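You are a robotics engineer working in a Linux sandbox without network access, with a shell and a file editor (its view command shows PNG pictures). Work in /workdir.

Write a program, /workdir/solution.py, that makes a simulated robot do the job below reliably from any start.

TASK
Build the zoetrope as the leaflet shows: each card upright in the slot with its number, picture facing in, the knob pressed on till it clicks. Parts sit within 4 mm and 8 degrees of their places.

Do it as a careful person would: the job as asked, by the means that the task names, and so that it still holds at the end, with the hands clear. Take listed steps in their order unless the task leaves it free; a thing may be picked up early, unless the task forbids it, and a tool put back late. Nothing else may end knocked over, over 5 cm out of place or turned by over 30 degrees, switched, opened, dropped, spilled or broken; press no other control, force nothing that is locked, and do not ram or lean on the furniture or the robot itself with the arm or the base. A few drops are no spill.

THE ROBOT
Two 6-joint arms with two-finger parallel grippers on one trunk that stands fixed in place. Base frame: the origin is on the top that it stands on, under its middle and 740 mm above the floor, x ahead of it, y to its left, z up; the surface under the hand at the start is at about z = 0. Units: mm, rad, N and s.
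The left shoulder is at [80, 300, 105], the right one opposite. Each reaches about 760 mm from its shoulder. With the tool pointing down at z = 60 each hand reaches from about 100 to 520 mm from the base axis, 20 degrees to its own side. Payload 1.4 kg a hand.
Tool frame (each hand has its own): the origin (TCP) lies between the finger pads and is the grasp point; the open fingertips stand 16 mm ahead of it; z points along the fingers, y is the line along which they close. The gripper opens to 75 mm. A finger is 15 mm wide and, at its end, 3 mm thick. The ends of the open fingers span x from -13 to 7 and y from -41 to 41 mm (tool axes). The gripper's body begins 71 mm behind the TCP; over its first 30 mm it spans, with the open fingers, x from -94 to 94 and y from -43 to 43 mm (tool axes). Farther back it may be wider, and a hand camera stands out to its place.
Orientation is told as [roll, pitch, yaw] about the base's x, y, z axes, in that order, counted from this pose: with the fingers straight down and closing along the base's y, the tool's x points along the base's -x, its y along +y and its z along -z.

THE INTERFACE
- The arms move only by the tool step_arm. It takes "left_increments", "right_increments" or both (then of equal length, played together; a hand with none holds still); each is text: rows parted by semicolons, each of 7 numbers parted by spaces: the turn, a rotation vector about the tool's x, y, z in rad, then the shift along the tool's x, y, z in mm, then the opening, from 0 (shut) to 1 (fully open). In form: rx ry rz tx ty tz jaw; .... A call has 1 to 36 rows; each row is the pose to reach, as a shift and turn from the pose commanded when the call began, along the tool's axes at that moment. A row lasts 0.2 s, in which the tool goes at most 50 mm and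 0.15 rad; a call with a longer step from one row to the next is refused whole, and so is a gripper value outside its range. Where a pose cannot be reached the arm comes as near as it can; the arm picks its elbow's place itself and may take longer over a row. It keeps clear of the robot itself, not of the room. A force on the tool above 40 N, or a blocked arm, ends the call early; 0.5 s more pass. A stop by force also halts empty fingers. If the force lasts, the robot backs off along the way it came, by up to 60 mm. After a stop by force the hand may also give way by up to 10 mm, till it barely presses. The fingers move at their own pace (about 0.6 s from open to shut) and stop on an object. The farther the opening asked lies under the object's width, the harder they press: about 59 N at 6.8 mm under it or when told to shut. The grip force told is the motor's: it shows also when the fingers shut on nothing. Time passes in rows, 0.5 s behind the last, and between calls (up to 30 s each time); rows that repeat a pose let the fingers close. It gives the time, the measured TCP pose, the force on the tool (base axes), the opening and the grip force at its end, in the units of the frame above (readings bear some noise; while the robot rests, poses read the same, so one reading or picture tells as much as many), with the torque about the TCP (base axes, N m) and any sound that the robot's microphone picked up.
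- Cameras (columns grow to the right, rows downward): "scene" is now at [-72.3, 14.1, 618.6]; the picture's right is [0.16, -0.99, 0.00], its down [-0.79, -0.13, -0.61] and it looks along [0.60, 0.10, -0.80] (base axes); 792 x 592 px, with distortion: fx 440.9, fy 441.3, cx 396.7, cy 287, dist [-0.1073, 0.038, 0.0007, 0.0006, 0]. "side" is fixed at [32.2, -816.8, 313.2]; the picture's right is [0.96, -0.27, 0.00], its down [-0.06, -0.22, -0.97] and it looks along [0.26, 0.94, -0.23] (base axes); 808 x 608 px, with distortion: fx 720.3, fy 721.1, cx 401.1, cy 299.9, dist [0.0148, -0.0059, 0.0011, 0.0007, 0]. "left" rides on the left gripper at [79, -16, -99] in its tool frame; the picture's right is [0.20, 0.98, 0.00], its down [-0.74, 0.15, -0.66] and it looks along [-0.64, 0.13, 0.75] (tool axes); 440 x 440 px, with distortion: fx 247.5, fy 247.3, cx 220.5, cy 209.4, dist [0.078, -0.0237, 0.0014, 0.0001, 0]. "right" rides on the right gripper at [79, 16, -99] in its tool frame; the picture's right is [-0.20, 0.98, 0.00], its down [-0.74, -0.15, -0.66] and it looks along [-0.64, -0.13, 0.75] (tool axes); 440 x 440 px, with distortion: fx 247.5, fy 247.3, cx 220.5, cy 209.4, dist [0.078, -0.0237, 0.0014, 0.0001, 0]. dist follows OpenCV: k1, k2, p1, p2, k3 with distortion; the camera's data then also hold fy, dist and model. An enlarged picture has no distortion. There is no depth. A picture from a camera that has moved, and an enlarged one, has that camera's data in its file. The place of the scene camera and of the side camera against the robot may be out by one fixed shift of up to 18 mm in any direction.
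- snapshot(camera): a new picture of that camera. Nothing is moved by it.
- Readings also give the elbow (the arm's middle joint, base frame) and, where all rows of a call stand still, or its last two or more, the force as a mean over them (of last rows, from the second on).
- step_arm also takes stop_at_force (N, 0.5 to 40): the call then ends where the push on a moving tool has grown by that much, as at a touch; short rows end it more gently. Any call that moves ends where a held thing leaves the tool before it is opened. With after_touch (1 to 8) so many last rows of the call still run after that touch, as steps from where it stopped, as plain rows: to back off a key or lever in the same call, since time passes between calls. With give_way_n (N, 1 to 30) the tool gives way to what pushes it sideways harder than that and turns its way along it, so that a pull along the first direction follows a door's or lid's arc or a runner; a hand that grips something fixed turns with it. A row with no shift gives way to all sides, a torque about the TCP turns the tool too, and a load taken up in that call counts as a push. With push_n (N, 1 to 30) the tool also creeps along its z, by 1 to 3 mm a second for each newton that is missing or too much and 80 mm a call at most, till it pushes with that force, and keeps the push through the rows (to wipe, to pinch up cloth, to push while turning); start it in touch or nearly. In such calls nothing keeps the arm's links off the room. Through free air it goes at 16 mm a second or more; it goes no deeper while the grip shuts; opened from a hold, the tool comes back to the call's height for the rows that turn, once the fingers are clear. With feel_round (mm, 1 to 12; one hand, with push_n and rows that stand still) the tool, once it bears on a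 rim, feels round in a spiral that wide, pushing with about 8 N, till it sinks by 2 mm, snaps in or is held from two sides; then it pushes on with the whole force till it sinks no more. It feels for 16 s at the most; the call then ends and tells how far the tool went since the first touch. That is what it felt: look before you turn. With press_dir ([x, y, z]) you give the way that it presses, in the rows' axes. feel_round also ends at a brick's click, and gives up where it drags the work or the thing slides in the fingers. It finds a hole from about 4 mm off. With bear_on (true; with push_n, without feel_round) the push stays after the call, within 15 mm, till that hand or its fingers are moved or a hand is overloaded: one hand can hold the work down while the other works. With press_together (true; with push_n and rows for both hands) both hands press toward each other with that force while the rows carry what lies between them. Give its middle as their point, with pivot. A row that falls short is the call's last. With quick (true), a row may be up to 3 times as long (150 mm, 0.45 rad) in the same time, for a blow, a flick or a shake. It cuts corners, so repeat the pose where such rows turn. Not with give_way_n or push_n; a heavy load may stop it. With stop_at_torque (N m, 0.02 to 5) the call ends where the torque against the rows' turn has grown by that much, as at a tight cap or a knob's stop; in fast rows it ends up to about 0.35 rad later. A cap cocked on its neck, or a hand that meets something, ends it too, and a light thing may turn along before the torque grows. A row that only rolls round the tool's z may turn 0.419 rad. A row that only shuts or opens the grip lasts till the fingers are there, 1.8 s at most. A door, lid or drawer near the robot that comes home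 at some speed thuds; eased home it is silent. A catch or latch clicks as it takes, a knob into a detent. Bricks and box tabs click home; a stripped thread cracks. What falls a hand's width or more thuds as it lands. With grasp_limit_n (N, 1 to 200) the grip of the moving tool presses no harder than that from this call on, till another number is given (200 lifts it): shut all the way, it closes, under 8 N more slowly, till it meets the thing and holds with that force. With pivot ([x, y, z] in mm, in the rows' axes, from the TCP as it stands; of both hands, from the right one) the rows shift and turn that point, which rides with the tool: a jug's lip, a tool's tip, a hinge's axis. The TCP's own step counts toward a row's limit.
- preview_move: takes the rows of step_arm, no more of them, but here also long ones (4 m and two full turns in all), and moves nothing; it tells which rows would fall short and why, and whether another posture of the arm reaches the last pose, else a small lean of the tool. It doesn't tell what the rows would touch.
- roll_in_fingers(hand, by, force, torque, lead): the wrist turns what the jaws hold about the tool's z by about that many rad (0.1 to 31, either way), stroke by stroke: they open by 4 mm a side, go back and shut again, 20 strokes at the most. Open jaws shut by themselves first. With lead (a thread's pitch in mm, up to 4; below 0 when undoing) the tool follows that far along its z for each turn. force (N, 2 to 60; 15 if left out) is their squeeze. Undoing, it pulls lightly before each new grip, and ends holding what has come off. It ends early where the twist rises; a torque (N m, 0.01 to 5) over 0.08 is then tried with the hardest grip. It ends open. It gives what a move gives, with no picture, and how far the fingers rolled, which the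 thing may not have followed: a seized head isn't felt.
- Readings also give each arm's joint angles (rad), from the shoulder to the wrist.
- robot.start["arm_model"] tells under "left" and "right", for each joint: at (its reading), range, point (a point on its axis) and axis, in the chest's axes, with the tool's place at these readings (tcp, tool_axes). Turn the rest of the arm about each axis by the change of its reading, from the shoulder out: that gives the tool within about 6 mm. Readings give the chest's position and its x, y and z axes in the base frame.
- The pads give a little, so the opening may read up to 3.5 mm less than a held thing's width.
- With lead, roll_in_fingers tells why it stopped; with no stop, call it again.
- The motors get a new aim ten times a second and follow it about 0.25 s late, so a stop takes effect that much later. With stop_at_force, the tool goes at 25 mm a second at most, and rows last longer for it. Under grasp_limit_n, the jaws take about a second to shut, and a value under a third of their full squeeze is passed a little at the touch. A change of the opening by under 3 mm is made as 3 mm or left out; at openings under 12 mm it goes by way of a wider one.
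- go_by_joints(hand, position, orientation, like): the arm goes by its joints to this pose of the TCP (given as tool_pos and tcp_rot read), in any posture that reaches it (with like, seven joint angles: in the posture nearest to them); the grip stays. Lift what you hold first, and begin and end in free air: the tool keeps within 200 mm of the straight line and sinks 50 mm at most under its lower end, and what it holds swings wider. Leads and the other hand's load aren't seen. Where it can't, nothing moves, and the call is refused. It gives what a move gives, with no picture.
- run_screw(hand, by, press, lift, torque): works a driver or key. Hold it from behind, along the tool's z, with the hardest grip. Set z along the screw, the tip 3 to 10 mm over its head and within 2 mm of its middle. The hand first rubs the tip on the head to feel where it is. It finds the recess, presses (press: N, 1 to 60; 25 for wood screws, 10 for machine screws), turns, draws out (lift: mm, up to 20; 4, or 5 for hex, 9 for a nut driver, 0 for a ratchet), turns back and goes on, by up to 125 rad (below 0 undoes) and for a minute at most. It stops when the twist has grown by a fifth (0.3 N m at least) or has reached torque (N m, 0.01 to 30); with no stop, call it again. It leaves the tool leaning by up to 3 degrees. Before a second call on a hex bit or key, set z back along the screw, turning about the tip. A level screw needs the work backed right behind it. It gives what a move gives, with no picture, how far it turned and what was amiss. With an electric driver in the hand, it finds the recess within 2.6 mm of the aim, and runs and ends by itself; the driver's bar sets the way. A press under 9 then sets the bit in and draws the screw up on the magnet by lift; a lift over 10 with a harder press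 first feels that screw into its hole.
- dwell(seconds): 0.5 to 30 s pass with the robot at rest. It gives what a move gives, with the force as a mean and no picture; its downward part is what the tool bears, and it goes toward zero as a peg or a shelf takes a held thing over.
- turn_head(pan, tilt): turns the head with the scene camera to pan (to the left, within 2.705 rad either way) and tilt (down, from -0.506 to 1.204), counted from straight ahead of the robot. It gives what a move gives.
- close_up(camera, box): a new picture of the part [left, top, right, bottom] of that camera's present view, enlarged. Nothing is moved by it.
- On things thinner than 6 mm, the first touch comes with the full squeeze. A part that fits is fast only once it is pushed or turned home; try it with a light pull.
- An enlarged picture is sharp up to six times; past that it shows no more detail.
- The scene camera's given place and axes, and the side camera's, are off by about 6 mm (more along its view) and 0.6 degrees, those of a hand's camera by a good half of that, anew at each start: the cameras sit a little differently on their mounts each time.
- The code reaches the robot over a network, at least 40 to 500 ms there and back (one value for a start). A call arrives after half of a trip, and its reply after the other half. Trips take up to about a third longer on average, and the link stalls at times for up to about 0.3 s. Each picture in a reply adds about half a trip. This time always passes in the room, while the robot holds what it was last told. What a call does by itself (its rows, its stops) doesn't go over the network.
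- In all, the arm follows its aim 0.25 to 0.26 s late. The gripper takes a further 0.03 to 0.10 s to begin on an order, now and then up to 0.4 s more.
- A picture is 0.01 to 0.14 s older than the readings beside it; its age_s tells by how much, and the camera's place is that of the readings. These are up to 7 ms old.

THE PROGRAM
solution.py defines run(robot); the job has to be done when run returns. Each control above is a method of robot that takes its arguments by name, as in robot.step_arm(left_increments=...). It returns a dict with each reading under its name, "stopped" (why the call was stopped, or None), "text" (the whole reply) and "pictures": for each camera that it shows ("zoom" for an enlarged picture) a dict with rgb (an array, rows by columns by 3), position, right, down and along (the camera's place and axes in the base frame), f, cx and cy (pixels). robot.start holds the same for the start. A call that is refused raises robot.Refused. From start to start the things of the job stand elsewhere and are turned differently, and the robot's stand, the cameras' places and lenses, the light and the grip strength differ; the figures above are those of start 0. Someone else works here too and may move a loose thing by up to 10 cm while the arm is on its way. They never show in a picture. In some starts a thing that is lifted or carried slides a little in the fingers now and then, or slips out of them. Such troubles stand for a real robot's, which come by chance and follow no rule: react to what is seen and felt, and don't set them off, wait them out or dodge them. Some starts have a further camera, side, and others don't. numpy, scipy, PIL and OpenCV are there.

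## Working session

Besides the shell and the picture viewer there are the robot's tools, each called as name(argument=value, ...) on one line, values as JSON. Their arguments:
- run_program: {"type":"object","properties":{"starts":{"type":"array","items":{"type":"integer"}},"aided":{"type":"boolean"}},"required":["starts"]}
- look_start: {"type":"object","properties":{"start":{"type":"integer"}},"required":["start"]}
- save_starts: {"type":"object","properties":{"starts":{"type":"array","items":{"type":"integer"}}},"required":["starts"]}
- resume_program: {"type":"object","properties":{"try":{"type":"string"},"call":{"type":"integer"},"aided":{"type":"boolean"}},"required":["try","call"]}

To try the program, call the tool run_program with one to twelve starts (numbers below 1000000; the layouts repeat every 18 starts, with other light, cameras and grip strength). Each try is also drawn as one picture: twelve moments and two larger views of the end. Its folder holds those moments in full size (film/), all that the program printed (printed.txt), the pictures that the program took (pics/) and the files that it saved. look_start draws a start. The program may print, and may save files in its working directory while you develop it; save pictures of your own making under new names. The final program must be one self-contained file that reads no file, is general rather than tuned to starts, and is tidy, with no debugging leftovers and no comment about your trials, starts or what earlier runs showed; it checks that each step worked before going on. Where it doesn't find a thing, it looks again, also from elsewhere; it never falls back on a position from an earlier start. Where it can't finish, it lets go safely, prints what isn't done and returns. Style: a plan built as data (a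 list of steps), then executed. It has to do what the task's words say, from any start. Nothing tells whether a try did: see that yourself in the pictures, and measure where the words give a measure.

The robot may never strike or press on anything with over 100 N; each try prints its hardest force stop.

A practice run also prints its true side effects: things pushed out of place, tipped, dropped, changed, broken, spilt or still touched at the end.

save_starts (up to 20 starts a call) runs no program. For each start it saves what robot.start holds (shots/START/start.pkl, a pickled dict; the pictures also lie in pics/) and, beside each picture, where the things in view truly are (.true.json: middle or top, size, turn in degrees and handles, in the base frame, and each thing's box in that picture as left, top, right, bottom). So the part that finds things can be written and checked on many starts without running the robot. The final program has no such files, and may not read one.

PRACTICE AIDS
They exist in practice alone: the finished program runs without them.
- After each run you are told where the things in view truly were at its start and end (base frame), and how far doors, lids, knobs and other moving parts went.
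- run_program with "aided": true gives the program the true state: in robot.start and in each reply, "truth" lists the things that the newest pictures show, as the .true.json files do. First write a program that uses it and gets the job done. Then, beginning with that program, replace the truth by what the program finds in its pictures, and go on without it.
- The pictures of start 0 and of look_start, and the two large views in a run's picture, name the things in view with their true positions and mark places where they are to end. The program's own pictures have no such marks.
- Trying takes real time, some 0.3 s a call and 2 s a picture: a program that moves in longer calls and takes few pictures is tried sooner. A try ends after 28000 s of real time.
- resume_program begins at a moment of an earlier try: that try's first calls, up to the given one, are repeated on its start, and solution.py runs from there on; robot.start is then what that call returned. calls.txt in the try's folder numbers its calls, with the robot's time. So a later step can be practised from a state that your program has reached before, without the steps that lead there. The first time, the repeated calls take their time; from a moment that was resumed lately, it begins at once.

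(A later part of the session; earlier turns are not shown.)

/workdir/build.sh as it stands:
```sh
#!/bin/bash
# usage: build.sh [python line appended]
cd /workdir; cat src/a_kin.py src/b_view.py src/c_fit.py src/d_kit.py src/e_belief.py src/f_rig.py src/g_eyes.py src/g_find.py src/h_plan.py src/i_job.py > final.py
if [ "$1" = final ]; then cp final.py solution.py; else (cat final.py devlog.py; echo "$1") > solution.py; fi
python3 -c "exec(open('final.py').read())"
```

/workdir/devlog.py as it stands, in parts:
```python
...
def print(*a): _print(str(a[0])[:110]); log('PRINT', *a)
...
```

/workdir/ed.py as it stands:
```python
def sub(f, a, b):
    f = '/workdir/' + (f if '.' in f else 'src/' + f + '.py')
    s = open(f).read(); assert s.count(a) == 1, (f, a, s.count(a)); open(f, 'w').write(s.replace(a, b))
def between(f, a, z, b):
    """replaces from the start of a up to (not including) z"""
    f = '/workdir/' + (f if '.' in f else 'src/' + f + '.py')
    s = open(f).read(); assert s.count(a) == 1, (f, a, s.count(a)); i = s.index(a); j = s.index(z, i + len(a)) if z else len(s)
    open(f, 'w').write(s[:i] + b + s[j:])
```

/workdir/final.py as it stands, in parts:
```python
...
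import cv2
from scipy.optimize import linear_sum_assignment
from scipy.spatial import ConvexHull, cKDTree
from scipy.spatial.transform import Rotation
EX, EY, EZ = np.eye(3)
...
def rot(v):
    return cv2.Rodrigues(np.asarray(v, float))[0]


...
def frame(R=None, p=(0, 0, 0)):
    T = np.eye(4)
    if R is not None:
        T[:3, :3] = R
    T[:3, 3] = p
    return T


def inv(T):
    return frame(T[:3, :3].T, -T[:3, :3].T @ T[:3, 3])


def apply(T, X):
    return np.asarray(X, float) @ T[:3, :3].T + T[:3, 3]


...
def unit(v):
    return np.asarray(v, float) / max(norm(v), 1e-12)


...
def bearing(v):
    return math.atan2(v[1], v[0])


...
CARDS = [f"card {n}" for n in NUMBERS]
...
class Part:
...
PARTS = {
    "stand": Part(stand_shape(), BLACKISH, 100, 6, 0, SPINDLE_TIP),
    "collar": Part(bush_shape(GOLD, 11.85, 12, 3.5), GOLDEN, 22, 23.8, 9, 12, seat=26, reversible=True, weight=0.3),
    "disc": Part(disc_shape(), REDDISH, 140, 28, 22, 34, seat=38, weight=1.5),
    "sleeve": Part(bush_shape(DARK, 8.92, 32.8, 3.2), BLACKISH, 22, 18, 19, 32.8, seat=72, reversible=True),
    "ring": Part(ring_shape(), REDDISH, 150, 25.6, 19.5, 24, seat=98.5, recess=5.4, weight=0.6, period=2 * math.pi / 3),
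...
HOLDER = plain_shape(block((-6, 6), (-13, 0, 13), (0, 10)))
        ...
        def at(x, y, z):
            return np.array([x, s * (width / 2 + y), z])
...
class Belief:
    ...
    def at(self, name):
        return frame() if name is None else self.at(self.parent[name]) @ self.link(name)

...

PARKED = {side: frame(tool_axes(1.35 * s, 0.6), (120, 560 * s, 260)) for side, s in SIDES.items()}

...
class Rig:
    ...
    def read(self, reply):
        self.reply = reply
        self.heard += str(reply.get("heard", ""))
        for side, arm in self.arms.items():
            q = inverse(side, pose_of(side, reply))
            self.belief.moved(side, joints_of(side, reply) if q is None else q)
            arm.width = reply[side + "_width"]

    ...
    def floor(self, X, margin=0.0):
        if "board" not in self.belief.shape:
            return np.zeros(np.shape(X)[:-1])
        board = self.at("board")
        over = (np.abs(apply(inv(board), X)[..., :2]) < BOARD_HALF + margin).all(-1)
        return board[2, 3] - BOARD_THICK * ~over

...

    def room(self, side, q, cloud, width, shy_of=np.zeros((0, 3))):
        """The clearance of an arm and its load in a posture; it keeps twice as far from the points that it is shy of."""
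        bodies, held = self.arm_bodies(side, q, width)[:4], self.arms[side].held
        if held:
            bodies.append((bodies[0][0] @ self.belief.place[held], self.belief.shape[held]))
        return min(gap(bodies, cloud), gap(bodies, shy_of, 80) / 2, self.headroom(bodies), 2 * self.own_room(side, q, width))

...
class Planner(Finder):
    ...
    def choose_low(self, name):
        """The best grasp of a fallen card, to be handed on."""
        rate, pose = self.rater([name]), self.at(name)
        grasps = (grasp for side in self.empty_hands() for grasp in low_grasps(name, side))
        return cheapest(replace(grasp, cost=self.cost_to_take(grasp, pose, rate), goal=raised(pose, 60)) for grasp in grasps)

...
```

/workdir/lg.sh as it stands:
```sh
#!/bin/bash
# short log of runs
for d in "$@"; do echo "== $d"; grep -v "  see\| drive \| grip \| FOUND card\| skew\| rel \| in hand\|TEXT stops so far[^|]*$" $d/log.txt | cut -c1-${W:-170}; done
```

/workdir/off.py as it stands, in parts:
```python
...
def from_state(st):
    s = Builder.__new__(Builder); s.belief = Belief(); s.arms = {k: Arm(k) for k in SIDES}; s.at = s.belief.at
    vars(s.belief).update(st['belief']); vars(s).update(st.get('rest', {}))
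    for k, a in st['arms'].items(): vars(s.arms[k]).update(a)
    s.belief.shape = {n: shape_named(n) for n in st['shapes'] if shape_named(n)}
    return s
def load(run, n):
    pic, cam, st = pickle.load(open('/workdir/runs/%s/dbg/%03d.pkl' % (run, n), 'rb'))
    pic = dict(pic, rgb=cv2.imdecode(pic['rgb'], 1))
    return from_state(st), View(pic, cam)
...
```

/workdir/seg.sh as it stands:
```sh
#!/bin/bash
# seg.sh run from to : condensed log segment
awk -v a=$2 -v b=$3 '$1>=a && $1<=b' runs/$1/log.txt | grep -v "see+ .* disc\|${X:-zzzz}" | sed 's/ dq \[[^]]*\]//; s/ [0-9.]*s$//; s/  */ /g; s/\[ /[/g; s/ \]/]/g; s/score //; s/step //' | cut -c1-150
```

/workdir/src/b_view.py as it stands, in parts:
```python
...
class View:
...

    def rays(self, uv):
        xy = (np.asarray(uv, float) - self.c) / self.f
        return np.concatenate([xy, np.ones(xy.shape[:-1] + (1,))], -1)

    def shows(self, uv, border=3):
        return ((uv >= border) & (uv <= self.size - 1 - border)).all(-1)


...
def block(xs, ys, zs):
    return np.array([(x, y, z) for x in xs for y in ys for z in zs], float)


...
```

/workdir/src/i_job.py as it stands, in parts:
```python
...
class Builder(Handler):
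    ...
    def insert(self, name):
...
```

run_program(starts=[41,43,44,45])

```text
start 41: the program ran to its end; ended at 2 s after 2 calls; force stops 0; side effects: none; picture: runs/018_start41/film.png
truly, at the start (base frame, mm): bearing collar middle [204.0, 230.0, 16.0], turned 178.0 degrees; slotted disc middle [242.0, 418.0, 27.0], turned 13.0 degrees; spacer sleeve middle [498.0, 348.0, 26.0], turned 100.0 degrees; picture card middle [260.0, -105.0, 41.0], turned -90.0 degrees; picture card middle [260.0, -177.0, 41.0], turned -90.0 degrees; picture card middle [260.0, -249.0, 41.0], turned -90.0 degrees; picture card middle [260.0, -321.0, 41.0], turned -90.0 degrees; picture card middle [355.0, -105.0, 41.0], turned -90.0 degrees; picture card middle [355.0, -177.0, 41.0], turned -90.0 degrees; picture card middle [355.0, -249.0, 41.0], turned -90.0 degrees; picture card middle [355.0, -321.0, 41.0], turned -90.0 degrees; picture card middle [450.0, -105.0, 41.0], turned -90.0 degrees; picture card middle [450.0, -177.0, 41.0], turned -90.0 degrees; picture card middle [450.0, -249.0, 41.0], turned -90.0 degrees; picture card middle [450.0, -321.0, 41.0], turned -90.0 degrees; top ring middle [435.0, 220.0, 22.0], turned -90.0 degrees
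truly, at the end (base frame, mm): bearing collar middle [204.0, 230.0, 16.0], turned 178.0 degrees; slotted disc middle [242.0, 418.0, 27.0], turned 13.0 degrees; spacer sleeve middle [498.0, 348.0, 26.0], turned 100.0 degrees; picture card middle [260.0, -105.0, 41.0], turned -90.0 degrees; picture card middle [260.0, -177.0, 41.0], turned -90.0 degrees; picture card middle [260.0, -249.0, 41.0], turned -90.0 degrees; picture card middle [260.0, -321.0, 41.0], turned -90.0 degrees; picture card middle [355.0, -105.0, 41.0], turned -90.0 degrees; picture card middle [355.0, -177.0, 41.0], turned -90.0 degrees; picture card middle [355.0, -249.0, 41.0], turned -90.0 degrees; picture card middle [355.0, -321.0, 41.0], turned -90.0 degrees; picture card middle [450.0, -105.0, 41.0], turned -90.0 degrees; picture card middle [450.0, -177.0, 41.0], turned -90.0 degrees; picture card middle [450.0, -249.0, 41.0], turned -90.0 degrees; picture card middle [450.0, -321.0, 41.0], turned -90.0 degrees; top ring middle [435.0, 220.0, 22.0], turned -90.0 degrees

start 43: the program ran to its end; ended at 1 s after 2 calls; force stops 0; side effects: none; picture: runs/018_start43/film.png
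truly, at the start (base frame, mm): bearing collar middle [225.0, 287.0, 16.0], turned 0.0 degrees; slotted disc middle [266.0, 476.0, 27.0], turned 38.0 degrees; spacer sleeve middle [439.0, 379.0, 26.0], turned 90.0 degrees; picture card middle [260.0, -55.0, 41.0], turned -90.0 degrees; picture card middle [260.0, -127.0, 41.0], turned -90.0 degrees; picture card middle [260.0, -199.0, 41.0], turned -90.0 degrees; picture card middle [260.0, -271.0, 41.0], turned -90.0 degrees; picture card middle [355.0, -55.0, 41.0], turned -90.0 degrees; picture card middle [355.0, -127.0, 41.0], turned -90.0 degrees; picture card middle [355.0, -199.0, 41.0], turned -90.0 degrees; picture card middle [355.0, -271.0, 41.0], turned -90.0 degrees; picture card middle [450.0, -55.0, 41.0], turned -90.0 degrees; picture card middle [450.0, -127.0, 41.0], turned -90.0 degrees; picture card middle [450.0, -199.0, 41.0], turned -90.0 degrees; picture card middle [450.0, -271.0, 41.0], turned -90.0 degrees; top ring middle [435.0, 270.0, 22.0], turned -90.0 degrees
truly, at the end (base frame, mm): bearing collar middle [225.0, 287.0, 16.0], turned 0.0 degrees; slotted disc middle [266.0, 476.0, 27.0], turned 38.0 degrees; spacer sleeve middle [439.0, 379.0, 26.0], turned 90.0 degrees; picture card middle [260.0, -55.0, 41.0], turned -90.0 degrees; picture card middle [260.0, -127.0, 41.0], turned -90.0 degrees; picture card middle [260.0, -199.0, 41.0], turned -90.0 degrees; picture card middle [260.0, -271.0, 41.0], turned -90.0 degrees; picture card middle [355.0, -55.0, 41.0], turned -90.0 degrees; picture card middle [355.0, -127.0, 41.0], turned -90.0 degrees; picture card middle [355.0, -199.0, 41.0], turned -90.0 degrees; picture card middle [355.0, -271.0, 41.0], turned -90.0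 degrees; picture card middle [450.0, -55.0, 41.0], turned -90.0 degrees; picture card middle [450.0, -127.0, 41.0], turned -90.0 degrees; picture card middle [450.0, -199.0, 41.0], turned -90.0 degrees; picture card middle [450.0, -271.0, 41.0], turned -90.0 degrees; top ring middle [435.0, 270.0, 22.0], turned -90.0 degrees

start 44: the program ran to its end; ended at 1 s after 2 calls; force stops 0; side effects: none; picture: runs/018_start44/film.png
truly, at the start (base frame, mm): bearing collar middle [211.0, 63.0, 16.0], turned 43.0 degrees; slotted disc middle [240.0, 392.0, 27.0], turned 68.0 degrees; spacer sleeve middle [415.0, 392.0, 26.0], turned -122.0 degrees; picture card middle [260.0, -105.0, 41.0], turned -90.0 degrees; picture card middle [260.0, -177.0, 41.0], turned -90.0 degrees; picture card middle [260.0, -249.0, 41.0], turned -90.0 degrees; picture card middle [260.0, -321.0, 41.0], turned -90.0 degrees; picture card middle [355.0, -105.0, 41.0], turned -90.0 degrees; picture card middle [355.0, -177.0, 41.0], turned -90.0 degrees; picture card middle [355.0, -249.0, 41.0], turned -90.0 degrees; picture card middle [355.0, -321.0, 41.0], turned -90.0 degrees; picture card middle [450.0, -105.0, 41.0], turned -90.0 degrees; picture card middle [450.0, -177.0, 41.0], turned -90.0 degrees; picture card middle [450.0, -249.0, 41.0], turned -90.0 degrees; picture card middle [450.0, -321.0, 41.0], turned -90.0 degrees; top ring middle [435.0, 220.0, 22.0], turned -90.0 degrees
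truly, at the end (base frame, mm): bearing collar middle [211.0, 63.0, 16.0], turned 43.0 degrees; slotted disc middle [240.0, 392.0, 27.0], turned 68.0 degrees; spacer sleeve middle [415.0, 392.0, 26.0], turned -122.0 degrees; picture card middle [260.0, -105.0, 41.0], turned -90.0 degrees; picture card middle [260.0, -177.0, 41.0], turned -90.0 degrees; picture card middle [260.0, -249.0, 41.0], turned -90.0 degrees; picture card middle [260.0, -321.0, 41.0], turned -90.0 degrees; picture card middle [355.0, -105.0, 41.0], turned -90.0 degrees; picture card middle [355.0, -177.0, 41.0], turned -90.0 degrees; picture card middle [355.0, -249.0, 41.0], turned -90.0 degrees; picture card middle [355.0, -321.0, 41.0], turned -90.0 degrees; picture card middle [450.0, -105.0, 41.0], turned -90.0 degrees; picture card middle [450.0, -177.0, 41.0], turned -90.0 degrees; picture card middle [450.0, -249.0, 41.0], turned -90.0 degrees; picture card middle [450.0, -321.0, 41.0], turned -90.0 degrees; top ring middle [435.0, 220.0, 22.0], turned -90.0 degrees

start 45: the program ran to its end; ended at 1 s after 2 calls; force stops 0; side effects: none; picture: runs/018_start45/film.png
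truly, at the start (base frame, mm): bearing collar middle [225.0, 249.0, 16.0], turned 12.0 degrees; slotted disc middle [344.0, 443.0, 26.0], turned -93.0 degrees; spacer sleeve middle [456.0, 323.0, 26.0], turned 98.0 degrees; picture card middle [260.0, -105.0, 41.0], turned -90.0 degrees; picture card middle [260.0, -177.0, 41.0], turned -90.0 degrees; picture card middle [260.0, -249.0, 41.0], turned -90.0 degrees; picture card middle [260.0, -321.0, 41.0], turned -90.0 degrees; picture card middle [355.0, -105.0, 41.0], turned -90.0 degrees; picture card middle [355.0, -177.0, 41.0], turned -90.0 degrees; picture card middle [355.0, -249.0, 41.0], turned -90.0 degrees; picture card middle [355.0, -321.0, 41.0], turned -90.0 degrees; picture card middle [450.0, -105.0, 41.0], turned -90.0 degrees; picture card middle [450.0, -177.0, 41.0], turned -90.0 degrees; picture card middle [450.0, -249.0, 41.0], turned -90.0 degrees; picture card middle [450.0, -321.0, 41.0], turned -90.0 degrees; top ring middle [435.0, 220.0, 22.0], turned -90.0 degrees
truly, at the end (base frame, mm): bearing collar middle [225.0, 249.0, 16.0], turned 12.0 degrees; slotted disc middle [344.0, 443.0, 26.0], turned -93.0 degrees; spacer sleeve middle [456.0, 323.0, 26.0], turned 98.0 degrees; picture card middle [260.0, -105.0, 41.0], turned -90.0 degrees; picture card middle [260.0, -177.0, 41.0], turned -90.0 degrees; picture card middle [260.0, -249.0, 41.0], turned -90.0 degrees; picture card middle [260.0, -321.0, 41.0], turned -90.0 degrees; picture card middle [355.0, -105.0, 41.0], turned -90.0 degrees; picture card middle [355.0, -177.0, 41.0], turned -90.0 degrees; picture card middle [355.0, -249.0, 41.0], turned -90.0 degrees; picture card middle [355.0, -321.0, 41.0], turned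 -90.0 degrees; picture card middle [450.0, -105.0, 41.0], turned -90.0 degrees; picture card middle [450.0, -177.0, 41.0], turned -90.0 degrees; picture card middle [450.0, -249.0, 41.0], turned -90.0 degrees; picture card middle [450.0, -321.0, 41.0], turned -90.0 degrees; top ring middle [435.0, 220.0, 22.0], turned -90.0 degrees
```

```bash
cd /workdir && tail -12 runs/018_start41/log.txt | cut -c1-200
```

```text
    about = (self.obstacles([arm.held]), arm.width if jaw is None or arm.held else jaw, points_of(self.arm_bodies(other(side))))
             ~~~~~~~~~~~~~~^^^^^^^^^^^^
  File "solution.py", line 975, in obstacles
    return points_of(self.things(but))
  File "solution.py", line 900, in points_of
    return np.vstack([apply(T, shape.cloud) for T, shape in bodies])
           ~~~~~~~~~^^^^^^^^^^^^^^^^^^^^^^^^^^^^^^^^^^^^^^^^^^^^^^^^
    return _nx.concatenate(arrs, 0, dtype=dtype, casting=casting)
           ~~~~~~~~~~~~~~~^^^^^^^^^^^^^^^^^^^^^^^^^^^^^^^^^^^^^^^
ValueError: need at least one array to concatenate
```

```bash
cd /workdir && python3 - <<'EOF'
from ed import *
sub('f_rig', 'return np.vstack([apply(T, shape.cloud) for T, shape in bodies])', 'return np.vstack([NOTHING] + [apply(T, shape.cloud) for T, shape in bodies])')
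sub('f_rig', 'shy_of=np.zeros((0, 3))', 'shy_of=NOTHING')
sub('f_rig', '''PARKED = {''', '''NOTHING = np.zeros((0, 3))
PARKED = {''')
EOF
cat > lint.py <<'EOF'
import ast, builtins, symtable, collections
src = open('/workdir/final.py').read(); tree = ast.parse(src); top = symtable.symtable(src, 'f', 'exec')
defined = {s.get_name() for s in top.get_symbols() if s.is_assigned() or s.is_imported() or s.is_namespace()} | set(dir(builtins)); used = collections.Counter()
def walk(t):
    for s in t.get_symbols():
        if s.is_global() and s.is_referenced():
            used[s.get_name()] += 1
            if s.get_name() not in defined: print('undefined', s.get_name(), t.get_name())
    for c in t.get_children(): walk(c)
walk(top)
names = collections.Counter(n.id for n in ast.walk(tree) if isinstance(n, ast.Name) and isinstance(n.ctx, ast.Load))
for n in defined - set(dir(builtins)):
    if not names[n] and n != 'run': print('unused global', n)
attrs = {n.name for n in ast.walk(tree) if isinstance(n, ast.FunctionDef)} | {n.attr for n in ast.walk(tree) if isinstance(n, ast.Attribute) and isinstance(n.ctx, ast.Store)}
attrs |= {n.target.id for n in ast.walk(tree) if isinstance(n, ast.AnnAssign)} | {'PLAY', 'DRIFT'}
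loads = collections.Counter(n.attr for n in ast.walk(tree) if isinstance(n, ast.Attribute))
for n in ast.walk(tree):
    if isinstance(n, ast.Attribute) and isinstance(n.value, ast.Name) and n.value.id == 'self' and n.attr not in attrs: print('no attr', n.attr, n.lineno)
    if isinstance(n, ast.FunctionDef):
        if not loads[n.name] and not names[n.name] and not n.name.startswith('__') and n.name != 'run': print('unused', n.name)
        st = {m.id for m in ast.walk(n) if isinstance(m, ast.Name) and isinstance(m.ctx, ast.Store)} | {a.arg for a in n.args.args}
        ld = {m.id for m in ast.walk(n) if isinstance(m, ast.Name) and isinstance(m.ctx, ast.Load)}
        for v in st - ld - {'_', 'self'}: print('unused local', n.name, v)
print(len(src.splitlines()), 'lines; longest', max(map(len, src.splitlines())))
EOF
echo 'python3 lint.py' >> build.sh; ./build.sh "LAST=8"
```

```text
unused global linear_sum_assignment
unused rays
2317 lines; longest 152
```

run_program(starts=[5], aided=true)

```text
start 5: the program ran to its end; ended at 189 s after 176 calls; force stops 0; side effects: none; picture: runs/019_start5/film.png
truly, at the start (base frame, mm): bearing collar middle [204.0, 230.0, 16.0], turned 178.0 degrees; slotted disc middle [242.0, 418.0, 27.0], turned 13.0 degrees; spacer sleeve middle [498.0, 348.0, 26.0], turned 100.0 degrees; picture card middle [260.0, -105.0, 41.0], turned -90.0 degrees; picture card middle [260.0, -177.0, 41.0], turned -90.0 degrees; picture card middle [260.0, -249.0, 41.0], turned -90.0 degrees; picture card middle [260.0, -321.0, 41.0], turned -90.0 degrees; picture card middle [355.0, -105.0, 41.0], turned -90.0 degrees; picture card middle [355.0, -177.0, 41.0], turned -90.0 degrees; picture card middle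 [355.0, -249.0, 41.0], turned -90.0 degrees; picture card middle [355.0, -321.0, 41.0], turned -90.0 degrees; picture card middle [450.0, -105.0, 41.0], turned -90.0 degrees; picture card middle [450.0, -177.0, 41.0], turned -90.0 degrees; picture card middle [450.0, -249.0, 41.0], turned -90.0 degrees; picture card middle [450.0, -321.0, 41.0], turned -90.0 degrees; top ring middle [435.0, 220.0, 22.0], turned -90.0 degrees
truly, at the end (base frame, mm): bearing collar middle [360.0, 30.0, 42.0], turned 133.0 degrees; slotted disc middle [360.0, 30.0, 65.0], turned -119.0 degrees; spacer sleeve middle [360.0, 30.0, 98.0], turned 9.0 degrees; picture card middle [260.0, -105.0, 41.0], turned -90.0 degrees; picture card middle [260.0, -177.0, 41.0], turned -90.0 degrees; picture card middle [260.0, -249.0, 41.0], turned -90.0 degrees; picture card middle [260.0, -321.0, 41.0], turned -90.0 degrees; picture card middle [355.0, -105.0, 41.0], turned -90.0 degrees; picture card middle [355.0, -177.0, 41.0], turned -90.0 degrees; picture card middle [355.0, -249.0, 41.0], turned -90.0 degrees; picture card middle [419.0, -3.0, 83.0], turned -119.0 degrees; picture card middle [450.0, -105.0, 41.0], turned -90.0 degrees; picture card middle [450.0, -177.0, 41.0], turned -90.0 degrees; picture card middle [450.0, -249.0, 41.0], turned -90.0 degrees; picture card middle [450.0, -321.0, 41.0], turned -90.0 degrees; top ring middle [435.0, 220.0, 22.0], turned -90.0 degrees
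put the sleeve on the spindle: the sleeve is not where it was
```

```bash
cd /workdir && python3 - <<'EOF'
from ed import *
sub('a_kin', 'from scipy.optimize import linear_sum_assignment\n', '')
between('b_view', '    def rays(self, uv):', '    def shows', '')
EOF
./build.sh ""; W=130 ./lg.sh runs/019_start5 | grep -v FOUND | tail -16
```

```text
2312 lines; longest 152
 12 SAVED 1 real 15 sim 11 cpu 1
 25 SAVED 2 real 27 sim 11 cpu 4
 34 SAVED 3 real 35 sim 11 cpu 5
 38 SAVED 4 real 46 sim 30 cpu 5
 38 PICK collar left  cost 8.6 lean 25 at [200.9 227.   11.7] q [-0.6 -0.7  2.7  0.8  0.2  0.6] to [356.8  26.3  35.8] [-0.7  0.3 
 70 SAVED 5 real 108 sim 62 cpu 8
 70 PICK disc left  cost 5.6 lean 30 at [240.7 416.5   9.9] q [ 0.5 -0.5  2.6  0.6  0.2  0.5] to [355.5  27.3  47.8] [-0.7  0.2  1
100 SAVED 6 real 169 sim 96 cpu 10
100 PICK sleeve left  cost 5.0 lean 30 at [497.2 344.7  10. ] q [ 0.1  0.4  1.8  0.5 -0.1 -0.1] to [356.4  27.9  82. ] [-0.7  0.2 
102 PRINT put the sleeve on the spindle: the sleeve is not where it was
104 PICK sleeve left  cost 4.9 lean 30 at [406.2 357.4  10.1] q [0.2 0.1 2.2 0.4 0.1 0.1] to [356.1  27.9  82. ] [-0.7  0.2  1.7  
132 SAVED 7 real 237 sim 130 cpu 13
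132 TURN -30
142 PICK card 1 right  cost 8.0 lean 20 at [ 346.7 -323.9   10. ] q [-0.2  0.1  1.9  1.2  0.4  1.7] to [413.9  -6.   51.4] [0.7 0.
174 SAVED 8 real 337 sim 176 cpu 20
176 END
```

run_program(starts=[41,43,44,45])

```text
start 41: the program ran to its end; ended at 953 s after 618 calls; force stops 0; side effects: none; picture: runs/020_start41/film.png
truly, at the start (base frame, mm): bearing collar middle [204.0, 230.0, 16.0], turned 178.0 degrees; slotted disc middle [242.0, 418.0, 27.0], turned 13.0 degrees; spacer sleeve middle [498.0, 348.0, 26.0], turned 100.0 degrees; picture card middle [260.0, -105.0, 41.0], turned -90.0 degrees; picture card middle [260.0, -177.0, 41.0], turned -90.0 degrees; picture card middle [260.0, -249.0, 41.0], turned -90.0 degrees; picture card middle [260.0, -321.0, 41.0], turned -90.0 degrees; picture card middle [355.0, -105.0, 41.0], turned -90.0 degrees; picture card middle [355.0, -177.0, 41.0], turned -90.0 degrees; picture card middle [355.0, -249.0, 41.0], turned -90.0 degrees; picture card middle [355.0, -321.0, 41.0], turned -90.0 degrees; picture card middle [450.0, -105.0, 41.0], turned -90.0 degrees; picture card middle [450.0, -177.0, 41.0], turned -90.0 degrees; picture card middle [450.0, -249.0, 41.0], turned -90.0 degrees; picture card middle [450.0, -321.0, 41.0], turned -90.0 degrees; top ring middle [435.0, 220.0, 22.0], turned -90.0 degrees
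truly, at the end (base frame, mm): bearing collar middle [360.0, 30.0, 42.0], turned 134.0 degrees; slotted disc middle [360.0, 30.0, 65.0], turned 135.0 degrees; spacer sleeve middle [360.0, 30.0, 98.0], turned -78.0 degrees; picture card middle [409.0, 78.0, 83.0], turned -46.0 degrees; picture card middle [294.0, 13.0, 83.0], turned 105.0 degrees; picture card middle [408.0, -18.0, 83.0], turned -135.0 degrees; picture card middle [312.0, 79.0, 83.0], turned 45.0 degrees; picture card middle [342.0, -35.0, 83.0], turned 165.0 degrees; picture card middle [343.0, 96.0, 83.0], turned 14.0 degrees; picture card middle [426.0, 12.0, 83.0], turned -105.0 degrees; picture card middle [312.0, -17.0, 83.0], turned 135.0 degrees; picture card middle [377.0, -36.0, 83.0], turned -165.0 degrees; picture card middle [295.0, 49.0, 83.0], turned 75.0 degrees; picture card middle [426.0, 47.0, 83.0], turned -75.0 degrees; picture card middle [379.0, 96.0, 83.0], turned -16.0 degrees; top ring middle [360.0, 30.0, 120.0], turned -107.0 degrees
stand card 12 in its slot: the card 2 is not where it was

start 43: the program ran to its end; ended at 835 s after 708 calls; force stops 0; side effects: none; picture: runs/020_start43/film.png
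truly, at the start (base frame, mm): bearing collar middle [225.0, 287.0, 16.0], turned 0.0 degrees; slotted disc middle [266.0, 476.0, 27.0], turned 38.0 degrees; spacer sleeve middle [439.0, 379.0, 26.0], turned 90.0 degrees; picture card middle [260.0, -55.0, 41.0], turned -90.0 degrees; picture card middle [260.0, -127.0, 41.0], turned -90.0 degrees; picture card middle [260.0, -199.0, 41.0], turned -90.0 degrees; picture card middle [260.0, -271.0, 41.0], turned -90.0 degrees; picture card middle [355.0, -55.0, 41.0], turned -90.0 degrees; picture card middle [355.0, -127.0, 41.0], turned -90.0 degrees; picture card middle [355.0, -199.0, 41.0], turned -90.0 degrees; picture card middle [355.0, -271.0, 41.0], turned -90.0 degrees; picture card middle [450.0, -55.0, 41.0], turned -90.0 degrees; picture card middle [450.0, -127.0, 41.0], turned -90.0 degrees; picture card middle [450.0, -199.0, 41.0], turned -90.0 degrees; picture card middle [450.0, -271.0, 41.0], turned -90.0 degrees; top ring middle [435.0, 270.0, 22.0], turned -90.0 degrees
truly, at the end (base frame, mm): bearing collar middle [360.0, 80.0, 42.0], turned 16.0 degrees; slotted disc middle [360.0, 80.0, 65.0], turned 142.0 degrees; spacer sleeve middle [360.0, 80.0, 98.0], turned -128.0 degrees; picture card middle [401.0, 134.0, 83.0], turned -37.0 degrees; picture card middle [297.0, 54.0, 83.0], turned 112.0 degrees; picture card middle [414.0, 39.0, 83.0], turned -128.0 degrees; picture card middle [306.0, 122.0, 83.0], turned 52.0 degrees; picture card middle [351.0, 13.0, 83.0], turned 172.0 degrees; picture card middle [334.0, 143.0, 83.0], turned 22.0 degrees; picture card middle [427.0, 71.0, 83.0], turned -98.0 degrees; picture card middle [318.0, 26.0, 83.0], turned 142.0 degrees; picture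 card middle [386.0, 17.0, 83.0], turned -158.0 degrees; picture card middle [293.0, 89.0, 83.0], turned 82.0 degrees; picture card middle [423.0, 106.0, 83.0], turned -68.0 degrees; picture card middle [369.0, 148.0, 83.0], turned -8.0 degrees; top ring middle [360.0, 80.0, 120.0], turned -97.0 degrees
stand card 4 in its slot: the right arm stopped: stopped in row 6 (right hand): the held thing left the tool; 
stand card 10 in its slot: the card 10 is not over its slot

start 44: the program ran to its end; ended at 795 s after 592 calls; force stops 0; side effects: none; picture: runs/020_start44/film.png
truly, at the start (base frame, mm): bearing collar middle [211.0, 63.0, 16.0], turned 43.0 degrees; slotted disc middle [240.0, 392.0, 27.0], turned 68.0 degrees; spacer sleeve middle [415.0, 392.0, 26.0], turned -122.0 degrees; picture card middle [260.0, -105.0, 41.0], turned -90.0 degrees; picture card middle [260.0, -177.0, 41.0], turned -90.0 degrees; picture card middle [260.0, -249.0, 41.0], turned -90.0 degrees; picture card middle [260.0, -321.0, 41.0], turned -90.0 degrees; picture card middle [355.0, -105.0, 41.0], turned -90.0 degrees; picture card middle [355.0, -177.0, 41.0], turned -90.0 degrees; picture card middle [355.0, -249.0, 41.0], turned -90.0 degrees; picture card middle [355.0, -321.0, 41.0], turned -90.0 degrees; picture card middle [450.0, -105.0, 41.0], turned -90.0 degrees; picture card middle [450.0, -177.0, 41.0], turned -90.0 degrees; picture card middle [450.0, -249.0, 41.0], turned -90.0 degrees; picture card middle [450.0, -321.0, 41.0], turned -90.0 degrees; top ring middle [435.0, 220.0, 22.0], turned -90.0 degrees
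truly, at the end (base frame, mm): bearing collar middle [360.0, 30.0, 42.0], turned 28.0 degrees; slotted disc middle [360.0, 30.0, 65.0], turned 136.0 degrees; spacer sleeve middle [360.0, 30.0, 98.0], turned -4.0 degrees; picture card middle [407.0, 79.0, 83.0], turned -44.0 degrees; picture card middle [294.0, 12.0, 83.0], turned 106.0 degrees; picture card middle [408.0, -17.0, 83.0], turned -134.0 degrees; picture card middle [312.0, 76.0, 83.0], turned 46.0 degrees; picture card middle [343.0, -36.0, 83.0], turned 166.0 degrees; picture card middle [341.0, 96.0, 83.0], turned 15.0 degrees; picture card middle [426.0, 13.0, 83.0], turned -105.0 degrees; picture card middle [312.0, -19.0, 83.0], turned 136.0 degrees; picture card middle [373.0, -85.0, 17.0], turned -153.0 degrees; picture card middle [294.0, 47.0, 83.0], turned 75.0 degrees; picture card middle [425.0, 48.0, 83.0], turned -74.0 degrees; picture card middle [377.0, 96.0, 83.0], turned -14.0 degrees; top ring middle [435.0, 220.0, 22.0], turned -90.0 degrees
stand card 11 in its slot: the right arm stopped: stopped in row 9 (right hand): the held thing left the tool;
stand card 11 in its slot: the card 11 lies where no hand can take it
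stand card 11 in its slot: the card 11 lies where no hand can take it
stand card 11 in its slot: the card 11 lies where no hand can take it
stand card 11 in its slot: the card 11 lies where no hand can take it
see that all the cards stand in their slots: the card 11 lies where no hand can take it
see that all the cards stand in their slots: the card 11 lies where no hand can take it
see that all the cards stand in their slots: the card 11 lies where no hand can take it
see that all the cards stand in their slots: the card 11 lies where no hand can take it
see that all the cards stand in their slots: the card 11 lies where no hand can take it
see that all the cards stand in their slots: the card 11 lies where no hand can take it
see that all the cards stand in their slots: the card 11 lies where no hand can take it
see that all the cards stand in their slots: the card 11 lies where no hand can take it
Not done: see that all the cards stand in their slots; put the ring on the spindle; put the washer on the spin

start 45: the program ran to its end; ended at 737 s after 619 calls; force stops 0; side effects: none; picture: runs/020_start45/film.png
truly, at the start (base frame, mm): bearing collar middle [225.0, 249.0, 16.0], turned 12.0 degrees; slotted disc middle [344.0, 443.0, 26.0], turned -93.0 degrees; spacer sleeve middle [456.0, 323.0, 26.0], turned 98.0 degrees; picture card middle [260.0, -105.0, 41.0], turned -90.0 degrees; picture card middle [260.0, -177.0, 41.0], turned -90.0 degrees; picture card middle [260.0, -249.0, 41.0], turned -90.0 degrees; picture card middle [260.0, -321.0, 41.0], turned -90.0 degrees; picture card middle [355.0, -105.0, 41.0], turned -90.0 degrees; picture card middle [355.0, -177.0, 41.0], turned -90.0 degrees; picture card middle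 [355.0, -249.0, 41.0], turned -90.0 degrees; picture card middle [355.0, -321.0, 41.0], turned -90.0 degrees; picture card middle [450.0, -105.0, 41.0], turned -90.0 degrees; picture card middle [450.0, -177.0, 41.0], turned -90.0 degrees; picture card middle [450.0, -249.0, 41.0], turned -90.0 degrees; picture card middle [450.0, -321.0, 41.0], turned -90.0 degrees; top ring middle [435.0, 220.0, 22.0], turned -90.0 degrees
truly, at the end (base frame, mm): bearing collar middle [360.0, 30.0, 42.0], turned -50.0 degrees; slotted disc middle [360.0, 30.0, 65.0], turned 136.0 degrees; spacer sleeve middle [360.0, 30.0, 98.0], turned 12.0 degrees; picture card middle [407.0, 79.0, 83.0], turned -44.0 degrees; picture card middle [294.0, 11.0, 83.0], turned 106.0 degrees; picture card middle [409.0, -17.0, 83.0], turned -134.0 degrees; picture card middle [311.0, 78.0, 83.0], turned 46.0 degrees; picture card middle [343.0, -36.0, 83.0], turned 166.0 degrees; picture card middle [341.0, 96.0, 83.0], turned 16.0 degrees; picture card middle [425.0, 13.0, 83.0], turned -104.0 degrees; picture card middle [312.0, -19.0, 83.0], turned 136.0 degrees; picture card middle [378.0, -35.0, 83.0], turned -164.0 degrees; picture card middle [294.0, 47.0, 83.0], turned 76.0 degrees; picture card middle [425.0, 48.0, 83.0], turned -74.0 degrees; picture card middle [376.0, 96.0, 83.0], turned -14.0 degrees; top ring middle [360.0, 30.0, 120.0], turned -104.0 degrees
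stand card 3 in its slot: the card 3 is not over its slot
```

View /workdir/runs/020_start43/film.png

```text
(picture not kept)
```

```bash
cd /workdir; for s in 41 43 44 45; do echo == $s; grep "PRINT\|SKEW\|REFOUND\|CLOSER\|MEET\|edges\|heard\|SAVED 24" runs/020_start$s/log.txt | cut -c1-130 | head -12; done; ls runs/020_start43
```

```text
== 41
518 SKEW card 2 3.14 [0.5 3.5 8.2] r[ 4.6  3.8 -2.4]
521 SKEW card 2 3.23 [0.5 3.6 8.4] r[ 4.7  4.  -2.4]
524 PRINT stand card 12 in its slot: the card 2 is not where it was
606 TEXT heard: snap ['stopped', 'text', 'heard', 'pictures']
613 SKEW card 11 0.90 [-0.8  3.   0.1] r[ 1.2  1.1 -3.6]
613 SKEW card 11 0.90 [-0.8  3.   0.1] r[ 1.2  1.1 -3.6]
616 SAVED 24 real 1724 sim 934 cpu 73
== 43
251 PRINT stand card 4 in its slot: the right arm stopped: stopped in row 6 (right hand): the held thing left the tool; the comman
258 REFOUND card 4 [ 258.9 -311.6   13.7] tilt 101 yaw -90
261 CLOSER card 4 [ 259.6 -312.6   12.4] tilt 101 yaw -90
261 PICK card 4 right edges cost 9.1 lean 102 at [ 283.7 -294.    18.2] q [-0.   0.1  2.1  1.1  0.2  0.8] to [ 283.7 -294.    78.2
270 MEET card 4 ('left', np.float64(16.4), '[249.8   9.8 162.6] r[ 38.3 -92.6 -52.4]') 1s
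519 PRINT stand card 10 in its slot: the card 10 is not over its slot
695 TEXT heard: snap ['stopped', 'text', 'heard', 'pictures']
706 SAVED 24 real 1558 sim 818 cpu 80
== 44
272 SKEW card 3 0.84 [ 0.1 -1.5 -0.3] r[1.2 0.6 0.9]
272 SKEW card 3 0.84 [ 0.1 -1.5 -0.3] r[1.2 0.6 0.9]
272 SKEW card 3 0.84 [ 0.1 -1.5 -0.3] r[1.2 0.6 0.9]
272 SKEW card 3 0.84 [ 0.1 -1.5 -0.3] r[1.2 0.6 0.9]
299 SKEW card 3 0.86 [ 0.1 -1.5 -0.4] r[1.3 0.6 1. ]
299 SKEW card 3 0.86 [ 0.1 -1.5 -0.4] r[1.3 0.6 1. ]
299 SKEW card 3 0.86 [ 0.1 -1.5 -0.4] r[1.3 0.6 1. ]
299 SKEW card 3 0.86 [ 0.1 -1.5 -0.4] r[1.3 0.6 1. ]
332 SKEW card 3 0.86 [ 0.1 -1.5 -0.4] r[1.3 0.6 1. ]
332 SKEW card 3 0.86 [ 0.1 -1.5 -0.4] r[1.3 0.6 1. ]
332 SKEW card 3 0.86 [ 0.1 -1.5 -0.4] r[1.3 0.6 1. ]
332 SKEW card 3 0.86 [ 0.1 -1.5 -0.4] r[1.3 0.6 1. ]
== 45
226 PRINT stand card 3 in its slot: the card 3 is not over its slot
530 SKEW card 1 1.01 [ 0.2  3.4 -0.3] r[ 1.3 -0.3 -1.7]
607 TEXT heard: snap ['stopped', 'text', 'heard', 'pictures']
617 SAVED 24 real 1361 sim 723 cpu 70
calls.txt
dbg
film
film.png
log.txt
pics
printed.txt
solution.py
state_0.pkl
state_1.pkl
state_10.pkl
state_11.pkl
state_12.pkl
state_13.pkl
state_14.pkl
state_15.pkl
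state_16.pkl
state_17.pkl
state_18.pkl
state_19.pkl
state_2.pkl
state_20.pkl
state_21.pkl
state_22.pkl
state_23.pkl
state_24.pkl
state_3.pkl
state_4.pkl
state_5.pkl
state_6.pkl
state_7.pkl
state_8.pkl
state_9.pkl
```

```bash
cd /workdir && grep "PRINT\|REFOUND\|CLOSER\|STOPPED" runs/020_start44/log.txt | cut -c1-200 | head -6; Z=1.3 python3 ov2.py 020_start44 400 3 505:r:11 505:s:11 505:l:11; cp v/m.png v/a.png; ./seg.sh 020_start41 516 524 | grep "card 2" | cut -c1-100;  python3 ov2.py 020_start41 400 3 518:r:2 518:s:2 518:l:2;  python3 -c "
import cv2, numpy as np
r=lambda n: cv2.imread('v/%s.png'%n)
cv2.imwrite('v/m.png', np.vstack([r('a'), r('m')]))"
```

```text
436 STOPPED stopped in row 9 (right hand): the held thing left the tool; the commanded pose is now the measured one
436 PRINT stand card 11 in its slot: the right arm stopped: stopped in row 9 (right hand): the held thing left the tool; the commanded pose is now the measured one
446 REFOUND card 11 [370.6 -90.3  17.1] tilt 90 yaw 26
449 CLOSER card 11 [372.  -90.5  16.2] tilt 90 yaw 26
449 PRINT stand card 11 in its slot: the card 11 lies where no hand can take it
475 REFOUND card 11 [373.1 -89.7  17. ] tilt 90 yaw 25
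505:r:11 505 [ 0.3  0.4 -0.7] r[ 0.2 -0.  -0.3]
505:s:11 500 [-0.  -0.1 -0. ] r[-0.   0.  -0.1]
505:l:11 501 [-0.1 -0.1  0. ] r[-0.  0.  0.]
518 see scene card 2 nothing
518 see+ scene card 2 nothing
518 see right card 2 0.58/0.56 n 83 sur 0.7 [-0.1 0. -0.2] [0.1 -0.7 -0.9]
518 see+ right card 2 0.77/0.73 n 89 sur 8.2 [0.3 -3.5 7.8] [-3.4 -5.5 -3.5]
518 SKEW card 2 3.14 [0.5 3.5 8.2] r[4.6 3.8 -2.4]
521 see scene card 2 nothing
521 see+ scene card 2 0.38/0.12 n 77 sur 18.0 [-0. -2.1 5.8] [14.1 -7.5 -2.1]
521 see right card 2 0.78/0.75 n 89 sur 0.1 [-0.1 -0.1 0.4] [-0. -0.2 0.]
521 SKEW card 2 3.23 [0.5 3.6 8.4] r[4.7 4. -2.4]
521 PICK card 2 left cost 5.3 lean 30 at [286.3 6.2 59.7] q [-0.8 -0. 1.9 0.7 -0.2 -0.4] to [285.9 9
524 see left card 2 nothing
524 PRINT stand card 12 in its slot: the card 2 is not where it was
518:r:2 518 [0.6 3.4 7.7] r[ 4.6  4.4 -3.5]
518:s:2 516 [0. 0. 0.] r[0. 0. 0.]
518:l:2 517 [ 0.2 -0.3 -0.3] r[-0.7  0.8 -1.4]
```

View /workdir/v/m.png

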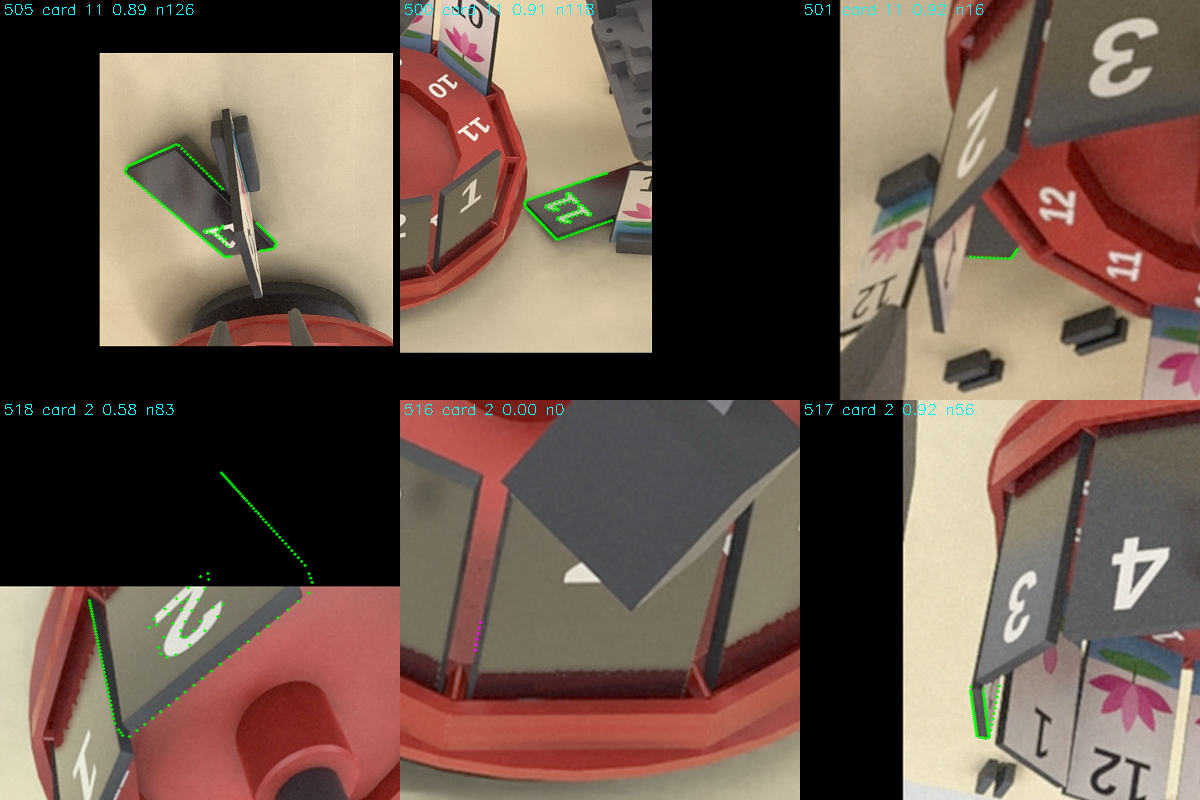

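```bash
cd /workdir && cat > fall.py <<'EOF'
# random resting poses of a fallen card
from off import *
from scipy.optimize import linprog
G = block([0], np.linspace(-16, 16, 12), np.linspace(-31, 31, 22))[:, 1:]
def height(s, X, name):
    h = s.floor(X).astype(float); tall = False
    for n, shape in s.belief.shape.items():
        if n in (name, 'board', 'leaflet', 'disc', 'sleeve', 'collar') or s.belief.parent[n] == 'disc': continue
        Y = apply(inv(s.at(n)), X)
        if n == 'stand':
            r = np.hypot(Y[:, 0], Y[:, 1]); h = np.maximum(h, np.where(r < 55, s.at(n)[2, 3] + 8 + (54 - r) * 0.19, 0)); tall |= (r < 30).any()
        elif shape is HOLDER: h = np.maximum(h, np.where((np.abs(Y[:, :2]) < (6, 13)).all(1), s.at(n)[2, 3] + 10, 0))
        elif n in CARDS: tall |= (np.abs(Y[:, :2]) < (3, 17)).all(1).any()
    return None if tall else h
def sample_pose(s, name, rng):
    a, b = s.at(name)[:3, 3], s.at('stand')[:3, 3]
    while True:
        p = a + (b - a) * rng.uniform(0, 0.8) + rng.normal(0, 30, 3); yaw = rng.uniform(0, 6.28); R2 = rot(EZ * yaw)
        X = p + np.insert(G, 2, 0, axis=1) @ R2.T; h = height(s, X, name)
        if h is None: continue
        r = linprog([1, 0, 0], A_ub=-np.insert(G, 0, 1, axis=1), b_ub=-h, bounds=[(None, None)] * 3).x
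        n = unit([-r[1], -r[2], 1]); z = unit([0, 1, r[2]]); x = n * rng.choice([-1, 1]); R = R2 @ np.array([x, np.cross(z, x), z]).T
        T = frame(R, np.array([p[0], p[1], r[0] + 1.5 / n[2]]) - R[:, 2] * 31)
        low = apply(T, PARTS[name].shape.cloud)[:, 2].min() - s.floor(p)
        if 0.3 < low < 8: T = frame(None, R2 @ unit([r[1], r[2], r[1] ** 2 + r[2] ** 2]) * -low / max(math.sqrt(1 - n[2] ** 2), .3)) @ T
        return T
def cases(specs, count, seed=0):
    rng = np.random.default_rng(seed)
    for run, k in specs:
        for _ in range(count):
            s = from_state(pickle.load(open(f'runs/{run}/state_{k}.pkl', 'rb'))); name = CARDS[k - 7]
            T = sample_pose(s, name, rng); s.belief.place[name] = inv(s.at('board')) @ T
            yield s, name, k
if __name__ == '__main__':
    bad = 0; out = []
    for s, name, k in cases([('020_start45', k) for k in (7, 8, 10, 13, 16)], int(sys.argv[1]), int(sys.argv[2])):
        t = time.time(); g = s.choose_low(name); T = s.at(name)
        out.append(g.cost if g else 99)
        if not g or g.cost > 16: print(k, apply(T, (0, 0, 31)), 'roll %.0f pitch %.0f yaw %.0f' % (math.degrees(math.asin(T[2, 1])), math.degrees(math.asin(T[2, 2])), math.degrees(bearing(T[:3, 2]))), g and round(g.cost), '%.1fs' % (time.time() - t))
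    out = np.array(out); print('none', (out == 99).mean(), '>16', (out > 16).mean(), np.median(out))
EOF
(python3 fall.py 8 0 > /tmp/a.txt & python3 fall.py 8 1 > /tmp/b.txt; wait; tail -n 12 /tmp/a.txt; tail -n 1 /tmp/b.txt)
```

```text
8 [ 240.2 -141.4   11.2] roll 0 pitch 0 yaw -171 None 0.1s
10 [ 256.6 -292.4   16.8] roll -21 pitch 0 yaw -9 None 0.0s
10 [336.2 -77.6  11.2] roll -0 pitch 0 yaw 43 None 0.1s
10 [ 253.2 -157.9   17.4] roll 23 pitch -0 yaw -156 None 0.1s
10 [ 297.4 -202.9   15.9] roll 17 pitch 0 yaw -62 None 0.1s
13 [314.8 -33.2  11. ] roll -0 pitch -0 yaw 156 None 0.1s
13 [295.2 -35.   11. ] roll -0 pitch -0 yaw 140 None 0.1s
13 [294.2  57.   11. ] roll 0 pitch -0 yaw -117 None 0.1s
13 [ 275.4 -125.1   16.6] roll 21 pitch -0 yaw -116 None 0.1s
13 [318.6 -39.2  11. ] roll -0 pitch 0 yaw -9 None 0.1s
16 [ 338.9 -157.1   15.7] roll -17 pitch -0 yaw -107 None 0.1s
none 0.55 >16 0.55 99.0
none 0.5 >16 0.55 67.83379647187743
```

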